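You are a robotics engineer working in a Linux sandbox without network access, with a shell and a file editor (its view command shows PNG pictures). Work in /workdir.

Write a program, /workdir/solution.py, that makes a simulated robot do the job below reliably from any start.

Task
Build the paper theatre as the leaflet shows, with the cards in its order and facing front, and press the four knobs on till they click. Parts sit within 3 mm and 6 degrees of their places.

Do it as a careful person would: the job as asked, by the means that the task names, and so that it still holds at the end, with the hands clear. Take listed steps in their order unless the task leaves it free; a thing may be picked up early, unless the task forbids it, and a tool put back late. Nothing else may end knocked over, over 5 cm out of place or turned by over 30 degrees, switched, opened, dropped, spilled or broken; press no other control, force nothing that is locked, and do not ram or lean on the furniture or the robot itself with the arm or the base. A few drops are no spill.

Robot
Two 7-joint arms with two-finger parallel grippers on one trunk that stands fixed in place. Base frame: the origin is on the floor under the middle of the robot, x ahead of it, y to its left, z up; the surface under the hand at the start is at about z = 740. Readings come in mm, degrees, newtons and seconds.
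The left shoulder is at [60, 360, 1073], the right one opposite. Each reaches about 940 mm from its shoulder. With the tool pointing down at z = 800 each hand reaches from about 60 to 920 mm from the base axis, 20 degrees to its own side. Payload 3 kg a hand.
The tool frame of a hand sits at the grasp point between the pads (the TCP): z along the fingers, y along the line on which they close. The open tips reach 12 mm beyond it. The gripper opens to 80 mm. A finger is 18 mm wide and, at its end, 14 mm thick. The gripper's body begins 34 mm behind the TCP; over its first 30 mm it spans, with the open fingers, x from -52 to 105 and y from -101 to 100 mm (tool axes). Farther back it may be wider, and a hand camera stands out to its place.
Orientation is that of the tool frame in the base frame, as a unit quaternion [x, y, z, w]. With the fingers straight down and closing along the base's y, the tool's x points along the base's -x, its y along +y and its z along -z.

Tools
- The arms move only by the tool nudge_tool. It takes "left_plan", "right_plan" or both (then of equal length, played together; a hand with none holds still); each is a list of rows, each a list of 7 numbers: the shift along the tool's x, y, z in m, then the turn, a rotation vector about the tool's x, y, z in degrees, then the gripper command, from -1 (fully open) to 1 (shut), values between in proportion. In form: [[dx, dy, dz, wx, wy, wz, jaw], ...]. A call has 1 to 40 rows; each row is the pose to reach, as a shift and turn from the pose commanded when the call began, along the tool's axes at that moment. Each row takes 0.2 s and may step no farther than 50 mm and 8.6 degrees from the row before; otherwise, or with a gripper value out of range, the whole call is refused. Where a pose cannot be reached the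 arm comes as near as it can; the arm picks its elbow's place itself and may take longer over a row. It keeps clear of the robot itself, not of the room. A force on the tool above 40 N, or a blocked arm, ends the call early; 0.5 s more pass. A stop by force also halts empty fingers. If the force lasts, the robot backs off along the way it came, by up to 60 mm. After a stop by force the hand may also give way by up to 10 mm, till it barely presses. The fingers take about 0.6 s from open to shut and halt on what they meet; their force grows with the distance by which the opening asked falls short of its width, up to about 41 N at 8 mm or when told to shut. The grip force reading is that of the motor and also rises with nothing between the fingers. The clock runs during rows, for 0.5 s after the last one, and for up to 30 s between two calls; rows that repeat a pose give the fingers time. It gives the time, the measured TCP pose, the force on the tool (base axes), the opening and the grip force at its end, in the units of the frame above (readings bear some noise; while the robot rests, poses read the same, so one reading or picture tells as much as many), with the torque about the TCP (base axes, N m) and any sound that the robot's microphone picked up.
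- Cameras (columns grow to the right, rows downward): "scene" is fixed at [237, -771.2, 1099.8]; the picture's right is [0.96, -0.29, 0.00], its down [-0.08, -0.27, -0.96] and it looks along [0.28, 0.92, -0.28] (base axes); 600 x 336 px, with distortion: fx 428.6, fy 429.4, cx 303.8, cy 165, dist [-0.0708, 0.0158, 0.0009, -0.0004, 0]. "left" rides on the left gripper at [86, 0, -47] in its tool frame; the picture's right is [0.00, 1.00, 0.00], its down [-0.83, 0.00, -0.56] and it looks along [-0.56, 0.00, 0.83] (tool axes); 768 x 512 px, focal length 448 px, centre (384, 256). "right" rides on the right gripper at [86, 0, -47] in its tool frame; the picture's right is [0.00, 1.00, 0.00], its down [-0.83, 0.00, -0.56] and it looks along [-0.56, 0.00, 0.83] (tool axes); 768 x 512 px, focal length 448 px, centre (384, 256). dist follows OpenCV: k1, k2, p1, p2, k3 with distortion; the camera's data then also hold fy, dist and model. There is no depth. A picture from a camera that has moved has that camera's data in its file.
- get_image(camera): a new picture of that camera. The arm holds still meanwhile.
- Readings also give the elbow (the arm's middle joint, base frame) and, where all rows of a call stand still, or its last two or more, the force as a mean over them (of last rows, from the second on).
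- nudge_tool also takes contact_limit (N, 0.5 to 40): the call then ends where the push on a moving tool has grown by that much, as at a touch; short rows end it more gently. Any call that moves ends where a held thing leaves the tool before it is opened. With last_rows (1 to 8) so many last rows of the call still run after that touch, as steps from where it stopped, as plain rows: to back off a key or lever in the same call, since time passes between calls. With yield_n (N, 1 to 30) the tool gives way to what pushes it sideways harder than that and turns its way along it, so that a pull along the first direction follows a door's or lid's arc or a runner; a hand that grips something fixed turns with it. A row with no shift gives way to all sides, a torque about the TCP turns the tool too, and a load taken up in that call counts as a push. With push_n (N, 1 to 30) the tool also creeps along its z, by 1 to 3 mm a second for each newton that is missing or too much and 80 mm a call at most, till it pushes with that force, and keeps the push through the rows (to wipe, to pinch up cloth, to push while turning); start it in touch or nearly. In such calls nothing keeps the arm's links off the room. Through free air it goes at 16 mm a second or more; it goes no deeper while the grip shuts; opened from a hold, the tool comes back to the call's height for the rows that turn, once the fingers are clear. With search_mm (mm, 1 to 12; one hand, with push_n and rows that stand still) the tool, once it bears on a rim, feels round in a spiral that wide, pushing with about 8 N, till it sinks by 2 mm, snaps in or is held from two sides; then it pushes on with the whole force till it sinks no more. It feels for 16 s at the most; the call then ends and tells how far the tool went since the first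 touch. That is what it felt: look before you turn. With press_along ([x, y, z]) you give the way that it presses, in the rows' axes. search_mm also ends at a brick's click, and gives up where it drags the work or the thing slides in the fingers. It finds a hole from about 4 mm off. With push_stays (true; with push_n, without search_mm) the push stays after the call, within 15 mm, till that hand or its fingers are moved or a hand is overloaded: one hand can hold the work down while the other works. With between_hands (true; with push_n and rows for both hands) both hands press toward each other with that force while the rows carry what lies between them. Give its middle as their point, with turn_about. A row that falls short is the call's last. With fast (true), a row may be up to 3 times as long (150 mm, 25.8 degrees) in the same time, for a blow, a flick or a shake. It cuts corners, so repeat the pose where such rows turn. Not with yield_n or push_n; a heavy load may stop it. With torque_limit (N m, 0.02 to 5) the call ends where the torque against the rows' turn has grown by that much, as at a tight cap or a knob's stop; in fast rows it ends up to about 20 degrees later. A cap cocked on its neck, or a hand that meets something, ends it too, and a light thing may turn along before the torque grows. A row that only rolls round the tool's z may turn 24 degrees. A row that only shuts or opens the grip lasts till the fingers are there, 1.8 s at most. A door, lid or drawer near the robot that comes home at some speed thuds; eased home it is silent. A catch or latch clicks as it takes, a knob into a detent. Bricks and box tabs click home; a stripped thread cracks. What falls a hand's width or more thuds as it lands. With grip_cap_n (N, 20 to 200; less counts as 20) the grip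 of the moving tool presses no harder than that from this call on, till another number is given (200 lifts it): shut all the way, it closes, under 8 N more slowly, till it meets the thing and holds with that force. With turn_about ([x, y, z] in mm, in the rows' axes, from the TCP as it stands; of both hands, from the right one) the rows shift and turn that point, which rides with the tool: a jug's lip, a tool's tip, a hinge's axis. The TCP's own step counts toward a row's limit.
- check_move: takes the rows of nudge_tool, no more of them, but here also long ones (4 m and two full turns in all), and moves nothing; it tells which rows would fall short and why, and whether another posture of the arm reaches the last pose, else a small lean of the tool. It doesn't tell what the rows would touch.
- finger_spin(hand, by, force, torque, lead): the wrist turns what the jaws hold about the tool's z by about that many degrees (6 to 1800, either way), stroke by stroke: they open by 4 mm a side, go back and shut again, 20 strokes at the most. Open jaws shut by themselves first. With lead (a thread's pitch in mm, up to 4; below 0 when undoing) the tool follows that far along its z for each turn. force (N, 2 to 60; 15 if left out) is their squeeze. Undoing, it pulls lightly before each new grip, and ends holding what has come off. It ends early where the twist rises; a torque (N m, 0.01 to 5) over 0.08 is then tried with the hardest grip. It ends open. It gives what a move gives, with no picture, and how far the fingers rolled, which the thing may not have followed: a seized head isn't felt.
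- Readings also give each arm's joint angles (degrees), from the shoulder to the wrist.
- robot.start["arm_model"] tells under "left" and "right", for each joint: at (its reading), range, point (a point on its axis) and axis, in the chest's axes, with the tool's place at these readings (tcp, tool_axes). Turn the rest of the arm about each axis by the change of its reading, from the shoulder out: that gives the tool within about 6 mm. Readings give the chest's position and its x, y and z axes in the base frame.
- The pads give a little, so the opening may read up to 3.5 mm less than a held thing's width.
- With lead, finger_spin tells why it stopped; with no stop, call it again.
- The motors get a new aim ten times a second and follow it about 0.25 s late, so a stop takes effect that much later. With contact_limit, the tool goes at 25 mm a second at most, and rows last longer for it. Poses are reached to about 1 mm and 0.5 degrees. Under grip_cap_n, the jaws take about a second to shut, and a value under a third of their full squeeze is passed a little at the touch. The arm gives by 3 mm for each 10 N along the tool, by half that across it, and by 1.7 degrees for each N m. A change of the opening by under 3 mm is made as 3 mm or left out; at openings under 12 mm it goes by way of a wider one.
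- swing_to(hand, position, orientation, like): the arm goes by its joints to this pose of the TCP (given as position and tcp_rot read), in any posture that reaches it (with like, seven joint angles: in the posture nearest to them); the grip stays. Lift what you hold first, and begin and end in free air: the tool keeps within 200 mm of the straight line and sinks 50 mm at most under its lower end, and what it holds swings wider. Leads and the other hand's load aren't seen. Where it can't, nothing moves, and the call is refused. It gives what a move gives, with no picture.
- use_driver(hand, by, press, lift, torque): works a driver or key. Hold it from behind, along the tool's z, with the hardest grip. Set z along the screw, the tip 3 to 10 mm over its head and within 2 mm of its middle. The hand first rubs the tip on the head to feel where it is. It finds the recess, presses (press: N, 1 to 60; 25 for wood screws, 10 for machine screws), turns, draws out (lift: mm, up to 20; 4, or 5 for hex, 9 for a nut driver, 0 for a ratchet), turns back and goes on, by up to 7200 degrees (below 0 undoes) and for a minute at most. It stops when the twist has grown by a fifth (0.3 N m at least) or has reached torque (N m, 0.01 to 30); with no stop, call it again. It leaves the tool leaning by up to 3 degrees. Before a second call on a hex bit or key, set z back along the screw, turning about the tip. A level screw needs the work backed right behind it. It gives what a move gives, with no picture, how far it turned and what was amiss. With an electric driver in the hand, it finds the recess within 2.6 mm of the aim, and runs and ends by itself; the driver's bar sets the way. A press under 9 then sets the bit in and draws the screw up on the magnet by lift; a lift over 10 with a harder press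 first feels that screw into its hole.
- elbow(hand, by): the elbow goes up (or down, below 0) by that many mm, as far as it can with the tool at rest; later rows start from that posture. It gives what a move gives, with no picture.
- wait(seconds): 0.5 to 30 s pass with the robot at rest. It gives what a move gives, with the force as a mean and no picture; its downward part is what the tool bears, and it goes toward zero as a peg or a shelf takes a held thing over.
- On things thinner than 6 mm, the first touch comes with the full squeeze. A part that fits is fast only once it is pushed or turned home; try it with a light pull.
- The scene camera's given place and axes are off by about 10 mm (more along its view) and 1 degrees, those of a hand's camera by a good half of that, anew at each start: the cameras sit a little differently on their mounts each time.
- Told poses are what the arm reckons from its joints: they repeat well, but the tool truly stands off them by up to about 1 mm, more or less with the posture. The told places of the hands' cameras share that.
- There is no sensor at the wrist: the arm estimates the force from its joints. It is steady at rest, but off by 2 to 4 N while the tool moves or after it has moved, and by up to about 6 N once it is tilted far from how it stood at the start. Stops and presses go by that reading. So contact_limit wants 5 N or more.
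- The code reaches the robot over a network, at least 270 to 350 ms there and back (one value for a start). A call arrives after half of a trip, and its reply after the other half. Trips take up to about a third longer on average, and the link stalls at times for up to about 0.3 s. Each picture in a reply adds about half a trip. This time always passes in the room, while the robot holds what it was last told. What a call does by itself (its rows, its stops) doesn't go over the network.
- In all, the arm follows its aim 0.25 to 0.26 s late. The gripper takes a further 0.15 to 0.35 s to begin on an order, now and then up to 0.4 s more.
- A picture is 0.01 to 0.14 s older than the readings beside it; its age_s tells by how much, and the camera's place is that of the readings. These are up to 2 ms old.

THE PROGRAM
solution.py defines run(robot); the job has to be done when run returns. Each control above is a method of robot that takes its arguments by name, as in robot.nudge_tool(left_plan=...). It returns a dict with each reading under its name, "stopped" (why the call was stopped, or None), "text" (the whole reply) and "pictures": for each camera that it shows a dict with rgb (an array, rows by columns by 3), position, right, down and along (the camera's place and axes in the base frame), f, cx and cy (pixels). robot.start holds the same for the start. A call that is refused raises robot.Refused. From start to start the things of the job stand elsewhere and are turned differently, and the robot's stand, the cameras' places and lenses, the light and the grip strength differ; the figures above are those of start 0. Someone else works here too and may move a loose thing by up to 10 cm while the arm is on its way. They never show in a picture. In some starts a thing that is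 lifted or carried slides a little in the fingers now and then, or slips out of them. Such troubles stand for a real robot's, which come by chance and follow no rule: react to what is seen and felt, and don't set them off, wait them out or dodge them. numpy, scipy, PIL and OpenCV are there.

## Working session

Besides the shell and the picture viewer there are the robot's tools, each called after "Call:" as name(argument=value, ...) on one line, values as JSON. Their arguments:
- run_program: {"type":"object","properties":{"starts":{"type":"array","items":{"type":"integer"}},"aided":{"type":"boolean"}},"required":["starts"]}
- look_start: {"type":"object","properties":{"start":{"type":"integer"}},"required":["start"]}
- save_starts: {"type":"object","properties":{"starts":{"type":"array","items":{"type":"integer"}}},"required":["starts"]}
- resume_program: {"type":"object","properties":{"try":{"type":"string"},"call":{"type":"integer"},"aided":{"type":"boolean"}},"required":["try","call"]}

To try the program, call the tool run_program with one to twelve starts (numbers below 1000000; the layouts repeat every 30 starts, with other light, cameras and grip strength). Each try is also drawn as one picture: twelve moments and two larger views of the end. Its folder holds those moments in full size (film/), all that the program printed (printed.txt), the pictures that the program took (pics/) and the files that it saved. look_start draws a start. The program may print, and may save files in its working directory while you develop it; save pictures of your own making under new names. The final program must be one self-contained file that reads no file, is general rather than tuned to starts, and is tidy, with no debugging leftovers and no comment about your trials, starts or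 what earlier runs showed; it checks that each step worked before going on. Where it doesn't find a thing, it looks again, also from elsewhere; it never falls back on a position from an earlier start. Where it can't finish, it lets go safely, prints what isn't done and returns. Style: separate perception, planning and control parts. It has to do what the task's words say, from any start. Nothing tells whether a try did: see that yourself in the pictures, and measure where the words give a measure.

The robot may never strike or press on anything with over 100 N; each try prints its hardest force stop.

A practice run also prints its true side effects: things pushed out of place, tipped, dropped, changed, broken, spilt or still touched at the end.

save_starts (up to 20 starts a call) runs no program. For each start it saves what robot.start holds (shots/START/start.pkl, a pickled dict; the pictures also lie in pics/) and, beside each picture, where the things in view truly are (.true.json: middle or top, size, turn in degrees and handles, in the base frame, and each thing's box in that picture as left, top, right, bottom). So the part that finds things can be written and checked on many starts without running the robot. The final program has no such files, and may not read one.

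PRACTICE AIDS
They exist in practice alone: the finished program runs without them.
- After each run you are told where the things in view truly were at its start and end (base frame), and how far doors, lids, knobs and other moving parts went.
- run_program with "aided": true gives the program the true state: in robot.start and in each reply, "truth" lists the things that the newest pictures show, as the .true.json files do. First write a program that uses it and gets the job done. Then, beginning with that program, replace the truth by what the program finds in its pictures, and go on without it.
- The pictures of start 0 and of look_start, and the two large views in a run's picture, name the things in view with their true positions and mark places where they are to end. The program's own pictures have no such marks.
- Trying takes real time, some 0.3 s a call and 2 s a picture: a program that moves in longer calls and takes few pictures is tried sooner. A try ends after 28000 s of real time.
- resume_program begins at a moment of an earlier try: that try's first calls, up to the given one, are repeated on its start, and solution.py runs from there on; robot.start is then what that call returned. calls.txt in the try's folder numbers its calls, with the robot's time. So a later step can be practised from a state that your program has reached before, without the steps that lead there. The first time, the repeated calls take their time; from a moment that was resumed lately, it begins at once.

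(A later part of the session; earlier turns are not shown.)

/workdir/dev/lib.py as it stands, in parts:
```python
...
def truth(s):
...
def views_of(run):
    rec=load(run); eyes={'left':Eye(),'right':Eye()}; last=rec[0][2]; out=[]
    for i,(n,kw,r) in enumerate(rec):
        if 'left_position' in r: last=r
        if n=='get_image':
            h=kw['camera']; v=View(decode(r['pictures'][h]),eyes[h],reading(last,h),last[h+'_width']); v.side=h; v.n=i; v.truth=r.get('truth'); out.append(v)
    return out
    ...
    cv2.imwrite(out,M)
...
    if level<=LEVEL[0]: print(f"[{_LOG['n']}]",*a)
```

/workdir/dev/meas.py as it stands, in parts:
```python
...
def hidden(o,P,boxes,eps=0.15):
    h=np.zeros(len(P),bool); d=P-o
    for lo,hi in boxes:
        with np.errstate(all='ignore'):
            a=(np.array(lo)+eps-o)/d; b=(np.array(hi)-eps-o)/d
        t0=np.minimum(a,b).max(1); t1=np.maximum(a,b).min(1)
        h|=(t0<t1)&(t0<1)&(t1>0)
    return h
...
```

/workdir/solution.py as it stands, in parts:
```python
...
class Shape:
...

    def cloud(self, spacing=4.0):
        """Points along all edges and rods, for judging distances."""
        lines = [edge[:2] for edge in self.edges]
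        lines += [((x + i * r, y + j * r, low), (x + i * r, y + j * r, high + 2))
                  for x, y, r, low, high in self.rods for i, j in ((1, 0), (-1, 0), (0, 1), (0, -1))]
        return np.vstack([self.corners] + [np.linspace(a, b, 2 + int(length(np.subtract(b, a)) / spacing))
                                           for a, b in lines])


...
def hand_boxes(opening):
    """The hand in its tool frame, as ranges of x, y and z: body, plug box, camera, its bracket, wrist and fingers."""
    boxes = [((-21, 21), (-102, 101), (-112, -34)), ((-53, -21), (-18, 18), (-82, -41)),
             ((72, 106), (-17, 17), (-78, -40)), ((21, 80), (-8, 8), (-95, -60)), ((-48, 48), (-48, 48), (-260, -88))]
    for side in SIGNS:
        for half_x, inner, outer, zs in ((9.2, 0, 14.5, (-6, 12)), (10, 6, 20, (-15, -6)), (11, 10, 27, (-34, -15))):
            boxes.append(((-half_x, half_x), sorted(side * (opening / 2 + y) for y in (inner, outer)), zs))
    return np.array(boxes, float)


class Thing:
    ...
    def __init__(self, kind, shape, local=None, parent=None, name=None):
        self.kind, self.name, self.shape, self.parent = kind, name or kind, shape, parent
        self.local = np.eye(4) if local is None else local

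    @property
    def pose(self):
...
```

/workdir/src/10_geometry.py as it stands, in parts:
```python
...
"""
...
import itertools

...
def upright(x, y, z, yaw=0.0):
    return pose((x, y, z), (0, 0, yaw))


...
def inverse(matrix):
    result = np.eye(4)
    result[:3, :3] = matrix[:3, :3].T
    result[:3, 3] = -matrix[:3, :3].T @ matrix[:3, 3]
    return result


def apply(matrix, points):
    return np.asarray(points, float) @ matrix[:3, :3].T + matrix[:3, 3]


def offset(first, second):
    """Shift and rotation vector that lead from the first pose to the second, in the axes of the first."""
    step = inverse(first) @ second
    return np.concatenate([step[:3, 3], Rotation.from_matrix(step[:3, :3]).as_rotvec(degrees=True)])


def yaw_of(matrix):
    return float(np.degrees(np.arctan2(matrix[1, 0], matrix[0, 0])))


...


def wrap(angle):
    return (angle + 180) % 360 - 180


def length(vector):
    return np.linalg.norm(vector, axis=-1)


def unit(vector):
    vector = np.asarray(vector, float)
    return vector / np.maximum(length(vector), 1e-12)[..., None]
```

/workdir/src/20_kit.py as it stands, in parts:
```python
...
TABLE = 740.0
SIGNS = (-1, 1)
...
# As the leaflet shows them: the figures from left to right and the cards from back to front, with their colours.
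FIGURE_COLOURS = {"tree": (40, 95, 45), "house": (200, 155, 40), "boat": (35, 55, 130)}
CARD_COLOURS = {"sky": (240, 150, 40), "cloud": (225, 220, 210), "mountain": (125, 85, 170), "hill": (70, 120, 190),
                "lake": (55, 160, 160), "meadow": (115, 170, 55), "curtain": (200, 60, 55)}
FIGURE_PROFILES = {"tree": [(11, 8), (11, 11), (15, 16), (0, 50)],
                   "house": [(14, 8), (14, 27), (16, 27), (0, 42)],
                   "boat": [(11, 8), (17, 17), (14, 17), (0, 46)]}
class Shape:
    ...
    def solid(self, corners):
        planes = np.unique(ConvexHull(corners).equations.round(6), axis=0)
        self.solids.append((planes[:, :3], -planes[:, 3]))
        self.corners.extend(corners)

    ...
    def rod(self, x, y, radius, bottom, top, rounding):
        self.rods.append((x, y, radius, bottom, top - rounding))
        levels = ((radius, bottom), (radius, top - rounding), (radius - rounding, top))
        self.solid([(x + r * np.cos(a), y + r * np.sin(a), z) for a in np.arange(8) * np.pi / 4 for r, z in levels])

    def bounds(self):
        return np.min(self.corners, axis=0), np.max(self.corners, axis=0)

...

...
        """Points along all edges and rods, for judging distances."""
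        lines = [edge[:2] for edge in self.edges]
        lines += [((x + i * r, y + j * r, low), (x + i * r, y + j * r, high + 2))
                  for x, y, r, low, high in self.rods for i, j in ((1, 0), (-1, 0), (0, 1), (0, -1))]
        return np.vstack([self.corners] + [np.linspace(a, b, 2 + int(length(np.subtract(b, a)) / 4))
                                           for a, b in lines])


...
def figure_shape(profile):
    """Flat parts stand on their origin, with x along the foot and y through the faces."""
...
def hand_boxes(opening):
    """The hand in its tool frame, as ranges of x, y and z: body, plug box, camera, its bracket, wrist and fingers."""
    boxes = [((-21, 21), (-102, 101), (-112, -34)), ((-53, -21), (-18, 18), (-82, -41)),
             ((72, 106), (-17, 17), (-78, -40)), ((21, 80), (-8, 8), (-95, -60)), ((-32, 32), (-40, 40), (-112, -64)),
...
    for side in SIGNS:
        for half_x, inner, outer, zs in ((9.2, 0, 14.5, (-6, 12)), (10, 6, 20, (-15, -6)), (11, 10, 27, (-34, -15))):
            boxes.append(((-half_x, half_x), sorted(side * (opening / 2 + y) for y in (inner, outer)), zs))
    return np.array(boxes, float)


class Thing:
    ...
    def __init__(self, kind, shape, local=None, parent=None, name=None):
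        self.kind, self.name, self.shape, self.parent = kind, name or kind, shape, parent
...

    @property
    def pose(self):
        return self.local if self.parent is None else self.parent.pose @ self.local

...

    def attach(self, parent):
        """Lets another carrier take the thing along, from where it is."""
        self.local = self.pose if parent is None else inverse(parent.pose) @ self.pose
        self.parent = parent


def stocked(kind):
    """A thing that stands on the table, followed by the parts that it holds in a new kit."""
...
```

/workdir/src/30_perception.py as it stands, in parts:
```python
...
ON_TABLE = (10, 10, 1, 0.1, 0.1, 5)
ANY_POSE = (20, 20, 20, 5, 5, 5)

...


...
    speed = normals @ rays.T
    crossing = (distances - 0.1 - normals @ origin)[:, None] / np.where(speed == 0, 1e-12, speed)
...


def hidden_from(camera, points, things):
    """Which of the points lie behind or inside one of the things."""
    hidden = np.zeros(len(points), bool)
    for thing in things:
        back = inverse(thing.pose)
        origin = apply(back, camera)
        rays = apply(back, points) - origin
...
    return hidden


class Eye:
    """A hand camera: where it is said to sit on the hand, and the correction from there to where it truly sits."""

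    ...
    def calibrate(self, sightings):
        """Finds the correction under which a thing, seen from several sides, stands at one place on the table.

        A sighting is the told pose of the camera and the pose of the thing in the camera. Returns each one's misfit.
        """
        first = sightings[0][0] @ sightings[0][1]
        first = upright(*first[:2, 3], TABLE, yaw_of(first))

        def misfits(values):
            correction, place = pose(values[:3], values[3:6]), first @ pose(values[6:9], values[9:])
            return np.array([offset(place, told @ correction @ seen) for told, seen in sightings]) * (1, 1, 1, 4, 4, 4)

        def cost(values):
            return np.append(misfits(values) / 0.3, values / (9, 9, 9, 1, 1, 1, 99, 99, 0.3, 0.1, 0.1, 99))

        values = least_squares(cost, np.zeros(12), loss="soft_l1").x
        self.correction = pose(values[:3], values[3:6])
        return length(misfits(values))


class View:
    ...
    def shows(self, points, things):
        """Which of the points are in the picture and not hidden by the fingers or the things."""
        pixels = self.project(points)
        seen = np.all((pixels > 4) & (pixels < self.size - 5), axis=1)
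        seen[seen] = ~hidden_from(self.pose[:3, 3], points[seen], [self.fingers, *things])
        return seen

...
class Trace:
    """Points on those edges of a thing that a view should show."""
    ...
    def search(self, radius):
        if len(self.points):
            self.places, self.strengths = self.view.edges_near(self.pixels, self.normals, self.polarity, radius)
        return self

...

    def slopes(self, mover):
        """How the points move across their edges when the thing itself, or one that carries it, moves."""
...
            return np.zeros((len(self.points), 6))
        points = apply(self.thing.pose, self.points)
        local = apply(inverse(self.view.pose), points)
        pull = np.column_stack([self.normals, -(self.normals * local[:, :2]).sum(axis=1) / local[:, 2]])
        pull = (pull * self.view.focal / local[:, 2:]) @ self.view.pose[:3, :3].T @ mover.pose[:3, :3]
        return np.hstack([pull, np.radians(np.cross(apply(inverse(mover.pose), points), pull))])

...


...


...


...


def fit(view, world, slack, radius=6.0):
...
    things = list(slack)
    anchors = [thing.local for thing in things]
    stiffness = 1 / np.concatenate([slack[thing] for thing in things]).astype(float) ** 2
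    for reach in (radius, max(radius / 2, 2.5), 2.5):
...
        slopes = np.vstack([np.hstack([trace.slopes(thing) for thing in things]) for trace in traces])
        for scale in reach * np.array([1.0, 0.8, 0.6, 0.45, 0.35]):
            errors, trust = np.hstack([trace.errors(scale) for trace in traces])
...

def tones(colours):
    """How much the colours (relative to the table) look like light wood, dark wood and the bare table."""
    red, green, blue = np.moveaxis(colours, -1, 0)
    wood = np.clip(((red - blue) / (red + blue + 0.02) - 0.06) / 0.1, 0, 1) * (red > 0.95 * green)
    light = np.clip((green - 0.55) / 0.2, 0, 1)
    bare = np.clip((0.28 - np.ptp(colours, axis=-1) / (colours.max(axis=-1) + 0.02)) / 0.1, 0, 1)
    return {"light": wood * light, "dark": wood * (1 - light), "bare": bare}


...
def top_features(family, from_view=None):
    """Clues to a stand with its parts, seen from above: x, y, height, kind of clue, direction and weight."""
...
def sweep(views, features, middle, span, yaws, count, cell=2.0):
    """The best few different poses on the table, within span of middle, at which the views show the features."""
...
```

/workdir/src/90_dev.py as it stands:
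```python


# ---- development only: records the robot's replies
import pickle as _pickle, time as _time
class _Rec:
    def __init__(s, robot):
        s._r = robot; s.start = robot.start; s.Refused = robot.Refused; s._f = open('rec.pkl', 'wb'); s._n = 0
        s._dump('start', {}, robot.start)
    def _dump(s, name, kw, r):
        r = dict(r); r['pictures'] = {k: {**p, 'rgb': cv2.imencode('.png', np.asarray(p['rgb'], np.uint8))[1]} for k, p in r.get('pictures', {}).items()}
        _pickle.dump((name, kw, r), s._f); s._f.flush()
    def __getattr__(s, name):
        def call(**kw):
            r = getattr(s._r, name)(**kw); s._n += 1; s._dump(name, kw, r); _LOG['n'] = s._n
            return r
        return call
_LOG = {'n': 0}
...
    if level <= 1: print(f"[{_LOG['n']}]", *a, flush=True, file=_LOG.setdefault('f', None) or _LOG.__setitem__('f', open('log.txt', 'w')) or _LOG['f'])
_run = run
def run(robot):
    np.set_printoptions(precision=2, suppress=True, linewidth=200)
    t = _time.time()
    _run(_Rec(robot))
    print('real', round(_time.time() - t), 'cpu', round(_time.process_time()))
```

```bash
cd /workdir && python3 - <<'EOF'
s=open('src/30_perception.py').read()
a=s.index('    def slopes(self, mover):'); b=s.index('def tones(colours):')
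s=s[:a]+'''    def slopes(self, mover):
        """How the points move across their edges when the thing itself, or one that carries it, moves."""
        if not mover.carries(self.thing):
            return np.zeros((len(self.points), 6))
        points = apply(self.thing.pose, self.points)
        local = apply(inverse(self.view.pose), points)
        pull = np.column_stack([self.normals, -(self.normals * local[:, :2]).sum(axis=1) / local[:, 2]])
        pull = (pull * self.view.focal / local[:, 2:]) @ self.view.pose[:3, :3].T @ mover.pose[:3, :3]
        return np.hstack([pull, np.radians(np.cross(apply(inverse(mover.pose), points), pull))])

    def tally(self):
        """How much of the expected edges the picture has, and how much is expected."""
        found = (np.clip(1.5 - np.abs(self.places), 0, 1) * (self.strengths > 0.1)).max(axis=1)
        return np.array([found @ self.weights, self.weights.sum()])


def traces_of(view, world, carriers, radius):
    return [Trace(view, thing, world).search(radius) for thing in world
            if any(carrier.carries(thing) for carrier in carriers)]


def tally(view, world, carrier):
    return sum(trace.tally() for trace in traces_of(view, world, [carrier], 2.5))


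def support(views, world, carrier):
    """The share of the expected edges of a thing, and of all that it carries, which the views have."""
    found, expected = sum(tally(view, world, carrier) for view in views)
    return float(found / (expected + 2))


def fit(view, world, slack, radius=6.0):
    """Moves the things in slack, within their slack, so that they and what they carry lie on the view's edges."""
    things = list(slack)
    anchors = [thing.local for thing in things]
    stiffness = 1 / np.concatenate([slack[thing] for thing in things]).astype(float) ** 2
    for reach in (radius, max(radius / 2, 2.5), 2.5):
        traces = traces_of(view, world, things, reach)
        slopes = np.vstack([np.hstack([trace.slopes(thing) for thing in things]) for trace in traces])
        for scale in reach * np.array([1.0, 0.8, 0.6, 0.45, 0.35]):
            errors, trust = np.hstack([trace.errors(scale) for trace in traces])
            weights = 4 * trust * np.concatenate([trace.weights for trace in traces])
            drift = np.concatenate([offset(anchor, thing.local) for anchor, thing in zip(anchors, things)])
            step = np.linalg.solve((slopes.T * weights) @ slopes + np.diag(stiffness),
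                                   slopes.T @ (weights * errors) - stiffness * drift)
            for thing, change in zip(things, step.reshape(-1, 6)):
                thing.local = thing.local @ pose(change[:3], change[3:])


def best_fit(view, world, thing, guesses, slack, radius=5.0, enough=1.0):
    """Fits the thing from each guess, till one has enough support, and leaves it at the best. Returns its support."""
    best, most = thing.local, -1.0
    for guess in guesses:
        thing.local = guess
        fit(view, world, {thing: slack}, radius)
        share = support([view], world, thing)
        if share > most + 0.01:
            best, most = thing.local, share
        if most >= enough:
            break
    thing.local = best
    return most


'''+s[b:]
s=s.replace('loss="soft_l1", diff_step=None','loss="soft_l1"')
# quick bounding test in hidden_from
s=s.replace('''        rays = apply(back, points) - origin
        for normals, distances in thing.shape.solids:
            speed = normals @ rays.T
            crossing = (distances - 0.1 - normals @ origin)[:, None] / np.where(speed == 0, 1e-12, speed)
            enter = np.where(speed < 0, crossing, 0).max(axis=0, initial=0)
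            leave = np.where(speed >= 0, crossing, 1).min(axis=0, initial=1)
            hidden |= enter < leave
    return hidden
''','''        rays = apply(back, points) - origin
        doubtful = ~hidden & pierce(origin, rays, *thing.shape.hull)
        if doubtful.any():
            hidden[doubtful] = np.any([pierce(origin, rays[doubtful], *solid) for solid in thing.shape.solids], axis=0)
    return hidden
''')
s=s.replace('''def hidden_from(''','''def pierce(origin, rays, normals, distances):
    """Which of the rays, each as long as it is given, run into a convex solid."""
    speed = normals @ rays.T
    crossing = (distances - 0.1 - normals @ origin)[:, None] / np.where(speed == 0, 1e-12, speed)
    return np.where(speed < 0, crossing, 0).max(axis=0, initial=0) < np.where(speed >= 0, crossing, 1).min(axis=0, initial=1)


def hidden_from(''',1)
open('src/30_perception.py','w').write(s)

s=open('src/20_kit.py').read()
s=s.replace('''    def cloud(self, spacing=4.0):
        """Points along all edges and rods, for judging distances."""
''','''    @functools.cached_property
    def hull(self):
        low, high = self.bounds()
        return np.vstack([np.eye(3), -np.eye(3)]), np.concatenate([high, -low])

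    @functools.cached_property
    def cloud(self):
        """Points along all edges and rods, for judging distances."""
''').replace('/ spacing))','/ 4))')
s=s.replace('''        self.local = np.eye(4) if local is None else local

''','''        self.local = self.seat = np.eye(4) if local is None else local

''')
s=s.replace('''    def attach(self, parent):''','''    def carries(self, thing):
        return thing is not None and (thing is self or self.carries(thing.parent))

    def attach(self, parent):''')
s=s.replace('''((21, 80), (-8, 8), (-95, -60)), ((-48, 48), (-48, 48), (-260, -88))]''','''((21, 80), (-8, 8), (-95, -60)), ((-32, 32), (-40, 40), (-112, -64)),
             ((-46, 46), (-46, 46), (-260, -96))]''')
open('src/20_kit.py','w').write(s)
s=open('src/10_geometry.py').read()
s=s.replace('import itertools','import functools\nimport itertools')
s=s.replace('''def wrap(angle):''','''def levelled(matrix, height):
    return upright(*matrix[:2, 3], height, yaw_of(matrix))


def wrap(angle):''')
open('src/10_geometry.py','w').write(s)
EOF
cat > src/40_scene.py <<'EOF'
class Scene:
    """All that is known about the things on the table and in the hands."""

    BASES = ("stage", "roof", "card rack", "wall stand", "knob strip", "figure stand")
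    PLAY = {"figure": (0.3, 0.2, 0.2, 1.5, 0.2, 0.8), "wall": (0.3, 0.3, 0.2, 1.5, 0.1, 0.2),
            "card": (0.6, 0.3, 0.3, 1.5, 0.1, 0.2), "knob": (0.3, 0.3, 0.5, 0.5, 0.5, 0.1),
            "roof": (0.4, 0.4, 0.3, 0.1, 0.1, 0.3)}

    def __init__(self):
        self.things = []

    def __getitem__(self, name):
        return next(thing for thing in self.things if thing.name == name)

    def missing(self):
        return [kind for kind in self.BASES if all(thing.kind != kind for thing in self.things)]

    def parts_of(self, base):
        return [thing for thing in self.things if thing.parent is base]

    def sight_stage(self, view):
        """The stage's pose in a camera that is not calibrated yet, or None where the view does not show it well."""
        stage = stocked("stage")[0]
        known = "stage" not in self.missing()
        for fresh in (False, True)[not known:]:
            places = [place for _, place in sweep([view], top_features([stage]), *WORKSPACE, range(0, 360, 3), 3)] \
                if fresh else [self["stage"].pose]
            guesses = [pose(nearer * unit(view.pose[:3, 3] - place[:3, 3]) + (x, y, 0)) @ place
                       for x, y in ((0, 0), (7, 0), (-7, 0), (0, 7), (0, -7))[:1 if fresh else 5]
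                       for nearer in (0, -10, 10, -20, 20) for place in places]
            if best_fit(view, [stage], stage, guesses, ANY_POSE, 10, enough=0.88) >= 0.85:
                if not known:
                    self.things.append(stage)
                seen = inverse(view.pose) @ stage.pose
                whole = tally(view, [stage], stage)[1] > 150
                self["stage"].local = levelled(stage.pose, TABLE)
                return seen if whole else None
        return None

    def discover(self, kind, views):
        """Looks for a thing that is not known yet all over the table."""
        family = stocked(kind)
        if self._search(family[0], self.things + family, views, *WORKSPACE, range(-180, 0, 3)):
            self.things += family

    def _search(self, base, world, views, middle, span, yaws):
        family = [base] + [thing for thing in world if thing.parent is base]
        others = [thing.pose[:2, 3] for thing in world if thing.parent is None and thing is not base]
        features = top_features(family, views[0] if base in self.things else None)
        best, most = [thing.local for thing in family], 0.0
        for _, place in sweep(views, features, middle, span, yaws, 8):
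            if all(length(place[:2, 3] - other) > 45 for other in others):
                base.local = place
                self._settle(max(views, key=lambda view: len(Trace(view, base, world).points)), world, base, 8)
                found, expected = sum(tally(view, world, base) for view in views)
                own = sum(Trace(view, base, world).search(2.5).tally() for view in views)
                share = (found / (expected + 10) + (own[0] + 3) / (own[1] + 5)) / 2
                log("   try", base.name, place[:2, 3], round(yaw_of(place)), round(_, 2), round(share, 2), own, level=2)  # DEV
                if share > max(most, 0.62):
                    best, most = [thing.local for thing in family], share
        for thing, local in zip(family, best):
            thing.local = local
        return most > 0

    def _settle(self, view, world, base, radius):
        parts = [thing for thing in world if thing.parent is base]
        base.local = levelled(base.local, TABLE)
        for part in parts:
            part.local = part.seat
        fit(view, world, {base: ON_TABLE, **{part: self.PLAY[part.kind] for part in parts}}, radius)

    def follow(self, view, base):
        """Brings a thing on the table up to date with a view. Tells whether the view shows it."""
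        family = [base] + self.parts_of(base)
        before = [thing.local for thing in family]
        self._settle(view, self.things, base, 8)
        found, expected = tally(view, self.things, base)
        own = Trace(view, base, self.things).search(2.5).tally()
        log("   follow", base.name, np.array([found / (expected + 2), expected, own[0] / (own[1] + 1e-9), own[1]]), offset(before[0], base.local), level=1)  # DEV
        if found > 0.55 * expected + 5 and own[0] > 0.65 * own[1] - 4:
            return True
        for thing, local in zip(family, before):
            thing.local = local
        return self._search(base, self.things, [view], base.pose[:2, 3], (130, 130), yaw_of(base.pose) + np.arange(-36, 37, 2))

    def focus(self, view, part):
        """Fits a part closely in the place where it stands, whichever way it leans. Returns its support."""
        leans = (0, -1, 1, -2, 2, -3, 3) if part.kind in ("card", "wall") else (0,)
        guesses = [part.local] + [part.seat @ pose(turn=(lean, 0, 0)) for lean in leans]
        return best_fit(view, self.things, part, guesses, 2 * np.array(self.PLAY[part.kind]), 4, enough=0.9)

    def colour(self, part, views):
        """The colour of a card's top bar or of the foot of a figure's face, or None where no view shows it."""
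        xs, zs, half = (range(-55, 56, 10), (95, 98), 1.2) if part.kind == "card" else ((-8, -6, 6, 8), (11, 13), 2.2)
        points = apply(part.pose, list(itertools.product(xs, (-half, half), zs)))
        samples = [view.colours(points)[view.shows(points, self.things)] for view in views
                   if abs(unit(view.pose[:3, 3] - points.mean(axis=0)) @ part.pose[:3, 1]) > 0.3]
        samples = np.vstack(samples + [np.zeros((0, 3))])
        return np.median(samples, axis=0) if len(samples) > 3 else None

    def name_parts(self, stand, palette, views):
        """Tells the parts of a stand apart by their colours. Returns whether all were seen."""
        parts = self.parts_of(stand)
        colours = [self.colour(part, views) for part in parts]
        if any(colour is None for colour in colours):
            return False
        misfit = length(unit(colours)[:, None] - unit(list(palette.values()))[None])
        log("   colours", (100 * unit(colours)).round().tolist(), misfit[linear_sum_assignment(misfit)], level=1)  # DEV
        for part, index in zip(parts, linear_sum_assignment(misfit)[1]):
            part.name = list(palette)[index]
            if part.kind == "figure":
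                part.shape = figure_shape(FIGURE_PROFILES[part.name])
        return True

    def obstacles(self, *left_out):
        return np.vstack([apply(thing.pose, thing.shape.cloud) for thing in self.things if thing not in left_out])


EOF
python3 - <<'EOF'
s=open('/workdir/src/30_perception.py').read()
s=s.replace('ANY_POSE = (20, 20, 20, 5, 5, 5)\n','ANY_POSE = (20, 20, 20, 5, 5, 5)\n\nWORKSPACE = (620, 0), (370, 540)    # middle and half size of the part of the table where things are looked for\n')
open('/workdir/src/30_perception.py','w').write(s)
s=open('/workdir/src/90_dev.py').read()
s=s.replace("_run = run\n","def log(*a, level=0):\n    if level <= 1: print(f\"[{_LOG['n']}]\", *a, flush=True, file=_LOG.setdefault('f', None) or _LOG.__setitem__('f', open('log.txt', 'w')) or _LOG['f'])\n_run = run\n")
open('/workdir/src/90_dev.py','w').write(s)
s=open('/workdir/dev/lib.py').read()
s+="LEVEL=[int(os.environ.get('LV',0))]\n_LOG={'n':0}\ndef log(*a,level=0):\n    if level<=LEVEL[0]: print(f\"[{_LOG['n']}]\",*a)\n"
open('/workdir/dev/lib.py','w').write(s)
EOF
cat > dev/t14.py <<'EOF'
from lib import *
for s in (map(int,sys.argv[1:]) if sys.argv[1:] else [2,3,4,13,17,21,23,36,48,50]):
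    V=views_of(f'009_start{s}')[:-1]; tr=truth(s); sc=Scene(); t0=time.time(); ns=[]
    for side in('left','right'):
        vs=[v for v in V if v.side==side]; vs=vs[2::-1]+vs[3:]
        sg=[(v.told,c) for v in vs for c in [sc.sight_stage(v)] if c is not None]
        m=vs[0].eye.calibrate(sg); ns.append((len(sg),round(m.max(),2)))
    t1=time.time()
    sc.follow(vs[-1],sc['stage'])
    for k in sc.missing(): sc.discover(k,V)
    print(s,ns,sc.missing(),round(t1-t0,1),round(time.time()-t1,1),[float(round(length(offset(tr[t.kind],t.pose)),1)) for t in sc.things if t.parent is None])
    for k,p in(('card rack',CARD_COLOURS),('figure stand',FIGURE_COLOURS)):
        if k not in sc.missing(): print('   ',sc.name_parts(sc[k],p,V),[t.name for t in sc.parts_of(sc[k])])
EOF
cd dev && python3 t14.py
```

```text
2 [(4, np.float64(0.54)), (5, np.float64(0.55))] ['card rack', 'figure stand'] 2.3 10.8 [1.7, 2.3, 1.8, 1.7]
3 [(6, np.float64(0.73)), (6, np.float64(0.75))] ['wall stand', 'figure stand'] 5.1 12.7 [1.3, 1.2, 2.0, 1.6]
    True ['hill', 'cloud', 'curtain', 'lake', 'mountain', 'meadow', 'sky']
4 [(5, np.float64(0.4)), (6, np.float64(1.1))] ['card rack', 'figure stand'] 2.1 12.8 [0.9, 1.6, 2.6, 1.4]
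13 [(5, np.float64(0.42)), (7, np.float64(0.48))] ['card rack', 'wall stand', 'figure stand'] 2.3 12.6 [1.1, 2.1, 1.4]
17 [(4, np.float64(0.81)), (5, np.float64(0.43))] ['card rack', 'figure stand'] 4.3 10.6 [1.2, 1.4, 1.0, 1.2]
21 [(6, np.float64(0.65)), (6, np.float64(0.62))] ['card rack', 'figure stand'] 2.1 13.0 [1.6, 1.4, 1.8, 2.6]
23 [(6, np.float64(0.7)), (5, np.float64(0.57))] ['roof', 'card rack', 'wall stand', 'figure stand'] 2.3 13.5 [2.2, 1.3]
36 [(6, np.float64(0.54)), (6, np.float64(0.67))] ['card rack', 'wall stand', 'figure stand'] 5.1 13.6 [1.2, 1.8, 2.4]
48 [(7, np.float64(0.45)), (6, np.float64(0.66))] ['roof', 'card rack', 'knob strip', 'figure stand'] 2.5 13.8 [1.3, 0.6]
50 [(5, np.float64(0.66)), (7, np.float64(0.72))] ['card rack', 'figure stand'] 2.4 13.8 [2.4, 3.2, 1.7, 2.1]
```

```bash
cd /workdir/dev && LV=2 python3 t14.py 13 | cut -c1-120 | awk '{k=$3$4; if ($3=="roof") k="roof"; if (c[k]++<3) print}'; python3 -c "
from lib import *
for k,v in truth(13).items(): print(k,v[:2,3],yaw_of(v))"
```

```text
[0]    follow stage [  0.4  192.44   0.4  192.44] [ 2.81 -1.1   0.03 -0.15  0.03  0.1 ]
[0]    try stage [ 601.05 -105.76] 92 1.88 0.97 [190.47 190.76]
[0]    try stage [ 613.05 -103.76] 92 1.38 0.4 [ 78.84 191.04]
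[0]    try roof [ 534. -392.] -99 1.67 0.79 [1056.71 1324.64]
[0]    try roof [ 536. -380.] -99 1.3 0.41 [ 567.31 1394.98]
[0]    try roof [710. 474.] -90 1.17 0.21 [124.66 596.65]
[0]    try card rack [542. 126.] -87 1.25 0.57 [160.71 317.87]
[0]    try card rack [562. 128.] -87 1.18 0.44 [231.61 339.91]
[0]    try card rack [522. 126.] -87 1.12 0.34 [151.45 307.72]
[0]    try wall stand [ 702. -330.] -87 1.33 0.55 [107.78 276.54]
[0]    try wall stand [478. 124.] -90 1.25 0.48 [193.97 285.26]
[0]    try wall stand [ 702. -318.] -87 1.2 0.51 [192.6  296.47]
[0]    try knob strip [ 388. -312.] -87 1.48 0.89 [123.38 130.76]
[0]    try knob strip [ 386. -288.] -87 1.29 0.41 [ 66.94 138.24]
[0]    try knob strip [ 422. -110.] -66 1.28 0.28 [ 86.22 287.42]
[0]    try figure stand [ 418. -120.] -66 1.52 0.54 [134.75 282.2 ]
[0]    try figure stand [436. 122.] -87 1.41 0.3 [100.62 235.77]
[0]    try figure stand [520. 126.] -90 1.4 0.31 [127.65 306.47]
13 [(5, np.float64(0.42)), (7, np.float64(0.48))] ['card rack', 'wall stand', 'figure stand'] 2.3 12.2 [1.1, 2.1, 1.4]
stage [ 601. -106.] 92.0
roof [ 534. -394.] -98.0
card rack [540.03 125.53] -88.0
wall stand [ 702.  -330.5] -87.0
figure stand [ 417.63 -120.75] -66.0
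knob strip [ 385.71 -310.34] -86.0
```

```bash
cd /workdir && python3 - <<'EOF'
s=open('src/30_perception.py').read()
a=s.index('def traces_of('); b=s.index('    anchors = [thing.local for thing in things]')
s=s[:a]+'''def tally(view, world, things):
    return sum(Trace(view, thing, world).search(2.5).tally() for thing in things)


def support(view, world, carrier):
    """The share of the expected edges of a thing, and of all that it carries, which the view has."""
    found, expected = tally(view, world, filter(carrier.carries, world))
    return float(found / (expected + 2))


def fit(view, world, slack, radius=6.0, traced=None):
    """Moves the things in slack, within their slack, so that they and what they carry lie on the view's edges."""
    things = list(slack)
    traced = traced or [thing for thing in world if any(mover.carries(thing) for mover in things)]
'''+s[b:]
s=s.replace("traces = traces_of(view, world, things, reach)","traces = [Trace(view, thing, world).search(reach) for thing in traced]")
s=s.replace("support([view], world, thing)","support(view, world, thing)")
open('src/30_perception.py','w').write(s)

s=open('src/40_scene.py').read()
a=s.index('    def discover('); b=s.index('    def colour(')
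s=s[:a]+'''    def discover(self, kind, views):
        """Looks all over the table for a thing that is not known yet."""
        family = stocked(kind)
        places = sweep(views, top_features(family), *WORKSPACE, range(-180, 0, 3), 8)
        self.things += family
        if not self._confirm(family[0], places, views):
            del self.things[-len(family):]

    def _confirm(self, base, places, views):
        """Puts a thing at the first of these places where its edges and those of its parts show, if there is one."""
        parts = self.parts_of(base)
        others = [thing.pose[:2, 3] for thing in self.things if thing.parent is None and thing is not base]
        before = [thing.local for thing in [base] + parts]
        for _, place in places:
            if any(length(place[:2, 3] - other) < 40 for other in others):
                continue
            base.local = place
            view = max(views, key=lambda view: Trace(view, base, self.things).weights.sum())
            fit(view, self.things, {base: ON_TABLE}, 8, traced=[base])
            found, expected = tally(view, self.things, [base])
            log("   try", base.name, place[:2, 3], round(yaw_of(place)), round(_, 2), np.array([found, expected]), level=2)  # DEV
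            if found > 0.7 * expected + 2:
                for part in parts:
                    self.focus(view, part)
                log("      parts", support(view, self.things, base), level=2)  # DEV
                if support(view, self.things, base) > 0.6:
                    return True
            for thing, local in zip([base] + parts, before):
                thing.local = local
        return False

    def follow(self, view, base):
        """Brings a thing on the table up to date with a view. Tells whether the view shows it."""
        before, parts = base.local, self.parts_of(base)
        base.local = levelled(before, TABLE)
        fit(view, self.things, {base: ON_TABLE}, 8)
        found, expected = tally(view, self.things, [base])
        all_found, all_expected = (found, expected) + tally(view, self.things, parts) * np.ones(2)
        log("   follow", base.name, np.array([all_found / (all_expected + 2), all_expected, found / (expected + 1e-9), expected]), offset(before, base.local), level=1)  # DEV
        if all_found > 0.55 * all_expected + 5 and found > 0.65 * expected - 4:
            return True
        base.local = before
        yaws = yaw_of(before) + np.arange(-36, 37, 2)
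        places = sweep([view], top_features([base] + parts, view), before[:2, 3], (130, 130), yaws, 8)
        return self._confirm(base, places, [view])

    def focus(self, view, part):
        """Fits a part closely in the place where it stands, whichever way it leans. Returns its support."""
        leans = {"card": (-2, 2, -1, 1, 0), "wall": (-3, 0, -1.5, 1.5, 3)}.get(part.kind, (0,))
        guesses = [part.local] + [part.seat @ pose(turn=(lean, 0, 0)) for lean in leans]
        return best_fit(view, self.things, part, guesses, 2 * np.array(self.PLAY[part.kind]), 4, enough=0.85)

'''+s[b:]
open('src/40_scene.py','w').write(s)
EOF
cd dev; sed -i 's/round(m.max(),2)/float(round(m.max(),2))/' t14.py; LV=2 python3 t14.py > /tmp/o.txt; grep -v '^\[' /tmp/o.txt; grep -B1 parts /tmp/o.txt | grep -v '^--' | paste - - | awk '{print $3,$(NF-4),$(NF-3),substr($NF,1,4)}' | sort | tr '\n' ';'
```

```text
Traceback (most recent call last):
  File "/workdir/dev/t14.py", line 6, in <module>
    sg=[(v.told,c) for v in vs for c in [sc.sight_stage(v)] if c is not None]
                                         ~~~~~~~~~~~~~~^^^
  File "/workdir/src/40_scene.py", line 35, in sight_stage
    whole = tally(view, [stage], stage)[1] > 150
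            ~~~~~^^^^^^^^^^^^^^^^^^^^^^
  File "/workdir/src/30_perception.py", line 196, in tally
    return sum(Trace(view, thing, world).search(2.5).tally() for thing in things)
                                                                          ^^^^^^
TypeError: 'Thing' object is not iterable
```

```bash
cd /workdir && sed -i 's/whole = tally(view, \[stage\], stage)/whole = tally(view, [stage], [stage])/; s/tally(view, self.things, parts) \* np.ones(2)/tally(view, self.things, parts)/' src/40_scene.py && sed -i 's/return sum(Trace(view, thing, world).search(2.5).tally() for thing in things)/return sum((Trace(view, thing, world).search(2.5).tally() for thing in things), np.zeros(2))/' src/30_perception.py; cd dev; LV=2 python3 t14.py > /tmp/o.txt; grep -v '^\[' /tmp/o.txt; grep -B1 parts /tmp/o.txt | grep -v '^--' | paste - - | awk '{print $3,$(NF-4),$(NF-3),substr($NF,1,4)}' | sort | tr '\n' ';'
```

```text
2 [(4, 0.54), (5, 0.55)] ['card rack'] 2.4 7.8 [1.7, 2.3, 2.2, 2.2, 4.4]
    True ['house', 'boat', 'tree']
3 [(6, 0.73), (6, 0.75)] [] 4.8 9.7 [1.3, 1.2, 2.0, 1.5, 1.8, 1.2]
    True ['hill', 'cloud', 'curtain', 'lake', 'mountain', 'meadow', 'sky']
    True ['house', 'boat', 'tree']
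4 [(5, 0.4), (6, 1.1)] [] 2.3 10.3 [0.9, 1.6, 2.7, 1.5, 2.0, 4.0]
    True ['hill', 'cloud', 'curtain', 'lake', 'mountain', 'meadow', 'sky']
    True ['house', 'boat', 'tree']
13 [(5, 0.42), (7, 0.48)] [] 2.5 10.7 [1.1, 2.1, 2.6, 2.6, 2.8, 1.5]
    True ['hill', 'cloud', 'curtain', 'lake', 'mountain', 'meadow', 'sky']
    True ['house', 'boat', 'tree']
17 [(4, 0.81), (5, 0.43)] [] 4.6 8.2 [1.2, 1.4, 2.4, 0.8, 1.9, 2.4]
    True ['hill', 'cloud', 'curtain', 'lake', 'mountain', 'meadow', 'sky']
    True ['house', 'boat', 'tree']
21 [(6, 0.65), (6, 0.62)] [] 2.1 9.5 [1.6, 1.4, 1.8, 1.8, 2.8, 4.1]
    True ['hill', 'cloud', 'curtain', 'lake', 'mountain', 'meadow', 'sky']
    True ['house', 'boat', 'tree']
23 [(6, 0.7), (5, 0.57)] [] 2.3 10.2 [2.2, 2.5, 1.6, 1.8, 1.5, 574.2]
    False ['card', 'card', 'card', 'card', 'card', 'card', 'card']
    True ['boat', 'house', 'tree']
36 [(6, 0.54), (6, 0.67)] [] 4.9 10.1 [1.2, 1.8, 1.6, 2.1, 2.8, 2.8]
    True ['hill', 'cloud', 'curtain', 'lake', 'mountain', 'meadow', 'sky']
    True ['house', 'boat', 'tree']
48 [(7, 0.45), (6, 0.66)] [] 2.4 10.0 [1.3, 179.6, 1.6, 0.5, 0.9, 3.1]
    True ['hill', 'cloud', 'curtain', 'lake', 'mountain', 'meadow', 'sky']
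    True ['house', 'boat', 'tree']
50 [(5, 0.66), (7, 0.72)] [] 2.4 9.6 [2.4, 3.2, 2.1, 3.5, 4.2, 4.6]
    True ['hill', 'cloud', 'curtain', 'lake', 'mountain', 'meadow', 'sky']
    True ['house', 'boat', 'tree']
card 34.6 ] 0.89;card 35.1 ] 0.24;card [30.72 33.09] 0.93;card [31.51 35.94] 0.89;card [32.04 33.01] 0.96;card [32.27 35.01] 0.92;card [33.13 33.13] 0.88;card [33.76 35.03] 0.96;card [34.09 34.11] 0.87;card [34.21 35.85] 0.90;figure [25.25 32.67] 0.77;figure [26.25 31.15] 0.61;figure [26.59 34.08] 0.77;figure [27.76 33.39] 0.81;figure [28.09 33.39] 0.86;figure [29.44 35.05] 0.85;figure [29.95 34.52] 0.79;figure [30.34 36.15] 0.80;figure [30.54 33.39] 0.80;figure [30.77 34.42] 0.85;knob 32.1 ] 0.87;knob [26.48 30.98] 0.52;knob [26.58 31.15] 0.44;knob [30.15 33.54] 0.86;knob [32.36 32.61] 0.92;knob [32.36 33.11] 0.91;knob [32.61 33.11] 0.94;knob [33.33 34.29] 0.92;knob [33.64 34.12] 0.93;knob [33.66 34.94] 0.91;knob [33.76 33.96] 0.90;knob [33.96 34.62] 0.93;roof 206.4 ] 0.95;roof 212.1 ] 0.94;roof [186.06 203.58] 0.90;roof [186.23 210.53] 0.87;roof [189.57 212.47] 0.88;roof [197.37 213.53] 0.91;roof [198.05 213.85] 0.91;roof [200.07 209.31] 0.94;roof [201.01 209.86] 0.94;roof [214.23 219.11] 0.96;stage [190.47 190.76] 0.98;wall [26.29 27.43] 0.88;wall [29.75 31.55] 0.78;wall [31.21 31.92] 0.89;wall [31.28 32.24] 0.79;wall [31.32 32.11] 0.86;wall [31.35 31.53] 0.74;wall [35.83 35.83] 0.83;wall [35.92 36.44] 0.69;wall [36.47 36.47] 0.80;wall [37.23 37.23] 0.86;
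```

```bash
cd /workdir/dev; grep -m9 -A0 "try card" /tmp/o.txt | cut -c1-100; grep -B8 '^23 ' /tmp/o.txt | cut -c1-100; grep colours /tmp/o.txt | sed 's/.*\]\] //'
```

```text
[0]    try card rack [746. 226.] -81 1.22 [22.95 32.29]
[0]    try card rack [422. 192.] -180 1.15 [ 8.23 23.64]
[0]    try card rack [734. 224.] -81 1.13 [28.45 35.1 ]
--
[0]    try card rack [798. 234.] -81 1.09 [19.43 31.15]
[0]    try card rack [420. 180.] -180 1.09 [ 7.89 23.83]
[0]    try card rack [ 420. -358.] -180 1.08 [15.22 32.8 ]
[0]    try card rack [422.  28.] -3 1.05 [ 7.47 31.15]
[0]    try card rack [422. 164.] -177 1.04 [11.67 33.58]
--
[0]    try card rack [624. 254.] -93 1.21 [34.21 35.85]
[0]    try wall stand [ 762. -130.] -93 1.42 [31.28 32.24]
[0]       parts 0.7945294085180853
[0]    try knob strip [ 754. -408.] -90 1.55 [26.48 30.98]
[0]       parts 0.5228868480002002
[0]    try knob strip [462. -70.] -90 1.54 [33.76 33.96]
[0]       parts 0.9090787484993628
[0]    try figure stand [ 752. -392.] -90 1.56 [26.25 31.15]
[0]       parts 0.6129083295891152
23 [(6, 0.7), (5, 0.57)] [] 2.3 10.2 [2.2, 2.5, 1.6, 1.8, 1.5, 574.2]
[0.28 0.39 0.07]
[0.01 0.06 0.04 0.04 0.04 0.01 0.02]
[0.03 0.12 0.07]
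[0.01 0.02 0.02 0.02 0.03 0.03 0.01]
[0.06 0.16 0.11]
[0.02 0.08 0.05 0.04 0.03 0.03 0.01]
[0.05 0.19 0.12]
[0.05 0.   0.03 0.06 0.04 0.02 0.01]
[0.07 0.14 0.07]
[0.02 0.06 0.02 0.03 0.02 0.02 0.01]
[0.06 0.12 0.1 ]
[0.68 0.28 0.46]
[0.01 0.01 0.03 0.05 0.04 0.01 0.02]
[0.04 0.14 0.1 ]
[0.03 0.07 0.02 0.06 0.04 0.02 0.  ]
[0.13 0.21 0.13]
[0.02 0.03 0.   0.04 0.03 0.02 0.01]
[0.19 0.32 0.07]
```

```bash
cd /workdir && python3 - <<'EOF'
s=open('src/40_scene.py').read()
a=s.index('    def _confirm('); b=s.index('    def follow(')
s=s[:a]+'''    def forget(self, base):
        self.things = [thing for thing in self.things if not base.carries(thing)]

    def _confirm(self, base, places, views):
        """Puts a thing at the place where its edges and those of its parts show best. Tells whether they show at all."""
        family = [base] + self.parts_of(base)
        others = [thing.pose[:2, 3] for thing in self.things if thing.parent is None and thing is not base]
        best = before = [thing.local for thing in family]
        most = 0.66
        for _, place in places:
            if most > 0.8 or any(length(place[:2, 3] - other) < 40 for other in others):
                continue
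            base.local = place
            for view in sorted(views, key=lambda view: -Trace(view, base, self.things).weights.sum()
                               * unit(view.pose[:3, 3] - place[:3, 3])[2] ** 0.5)[:2]:
                for thing, local in zip(family, [place] + before[1:]):
                    thing.local = local
                fit(view, self.things, {base: ON_TABLE}, 10, traced=[base])
                found, expected = tally(view, self.things, [base])
                log("   try", base.name, place[:2, 3], round(yaw_of(place)), round(_, 2), np.array([found, expected]), level=2)  # DEV
                if found > 0.65 * expected + 2:
                    for part in family[1:]:
                        self.focus(view, part)
                    share = support(view, self.things, base)
                    log("      parts", share, level=2)  # DEV
                    if share > most:
                        best, most = [thing.local for thing in family], share
        for thing, local in zip(family, best):
            thing.local = local
        return best is not before

'''+s[b:]
a=s.index('    def colour('); b=s.index('    def obstacles(')
s=s[:a]+'''    def name_parts(self, view, stand):
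        """Tells the cards or the figures apart by the colours of their faces. Returns whether all look as they should."""
        parts = self.parts_of(stand)
        palette, rows, half = PAINT[parts[0].kind]
        colours = []
        for part in parts:
            self.focus(view, part)
            face = half * np.sign(apply(inverse(part.pose), view.pose[:3, 3])[1])
            for xs, z in rows:
                points = apply(part.pose, [(side * x, face, z) for x in xs for side in SIGNS])
                seen = view.shows(points, self.things)
                if not seen.any():
                    return False
                colours.append(np.median(view.colours(points)[seen], axis=0))
        wanted = unit(np.reshape(list(palette.values()), (1, len(parts), -1, 3)))
        misfit = length(unit(colours).reshape(len(parts), 1, -1, 3) - wanted).mean(axis=2)
        match = linear_sum_assignment(misfit)
        log("   colours", (100 * unit(colours)).round().astype(int).tolist(), misfit[match], level=1)  # DEV
        for part, index in zip(parts, match[1]):
            part.name = list(palette)[index]
            if part.kind == "figure":
                part.shape = figure_shape(FIGURE_PROFILES[part.name])
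        return misfit[match].max() < 0.3

'''+s[b:]
s=s.replace('''            del self.things[-len(family):]''','''            self.forget(family[0])''')
open('src/40_scene.py','w').write(s)
s=open('src/20_kit.py').read()
s=s.replace('''FIGURE_COLOURS = {"tree": (40, 95, 45), "house": (200, 155, 40), "boat": (35, 55, 130)}''','''FIGURE_COLOURS = {"tree": [(35, 90, 45), (35, 90, 45), (60, 125, 55)],
                  "house": [(170, 135, 35), (170, 135, 35), (150, 50, 30)],
                  "boat": [(35, 50, 115), (200, 190, 175), (200, 190, 175)]}''')
s=s.replace('''FIGURE_PROFILES = {''','''# Where these colours are: rows of points (distances from the middle, height) and the depth of the face.
PAINT = {"figure": (FIGURE_COLOURS, [((5, 7, 9), 13), ((2, 3, 4), 23), ((2, 3), 31)], 2.2),
         "card": (CARD_COLOURS, [((10, 20, 30, 40, 50, 60), 95)], 1.2)}
FIGURE_PROFILES = {''')
open('src/20_kit.py','w').write(s)
s=open('dev/t14.py').read()
s=s[:s.index("    for k,p in")]
open('dev/t14.py','w').write(s)
EOF
cd dev; python3 t14.py
```

```text
2 [(4, 0.54), (5, 0.55)] [] 2.4 9.6 [1.7, 2.7, 2.1, 2.2, 2.1, 4.4]
3 [(6, 0.73), (6, 0.75)] [] 5.5 11.9 [1.3, 1.2, 2.0, 4.5, 1.8, 1.2]
4 [(5, 0.4), (6, 1.1)] [] 2.3 10.7 [0.9, 1.5, 2.8, 4.1, 2.5, 4.1]
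13 [(5, 0.42), (7, 0.48)] [] 2.6 11.0 [1.1, 2.1, 2.6, 3.8, 2.8, 1.4]
17 [(4, 0.81), (5, 0.43)] [] 4.9 9.9 [1.2, 1.9, 1.7, 0.8, 1.9, 2.4]
21 [(6, 0.65), (6, 0.62)] [] 2.4 11.5 [1.6, 1.4, 1.8, 1.8, 2.4, 4.2]
23 [(6, 0.7), (5, 0.57)] [] 2.4 10.6 [2.2, 2.5, 1.6, 2.9, 3.6, 2.1]
36 [(6, 0.54), (6, 0.67)] [] 5.0 10.3 [1.2, 2.4, 1.6, 2.2, 2.8, 1.5]
48 [(7, 0.45), (6, 0.66)] [] 2.4 10.8 [1.3, 179.6, 2.6, 0.5, 2.4, 2.6]
50 [(5, 0.66), (7, 0.72)] [] 2.3 10.1 [2.4, 3.2, 2.0, 3.4, 3.6, 3.3]
```

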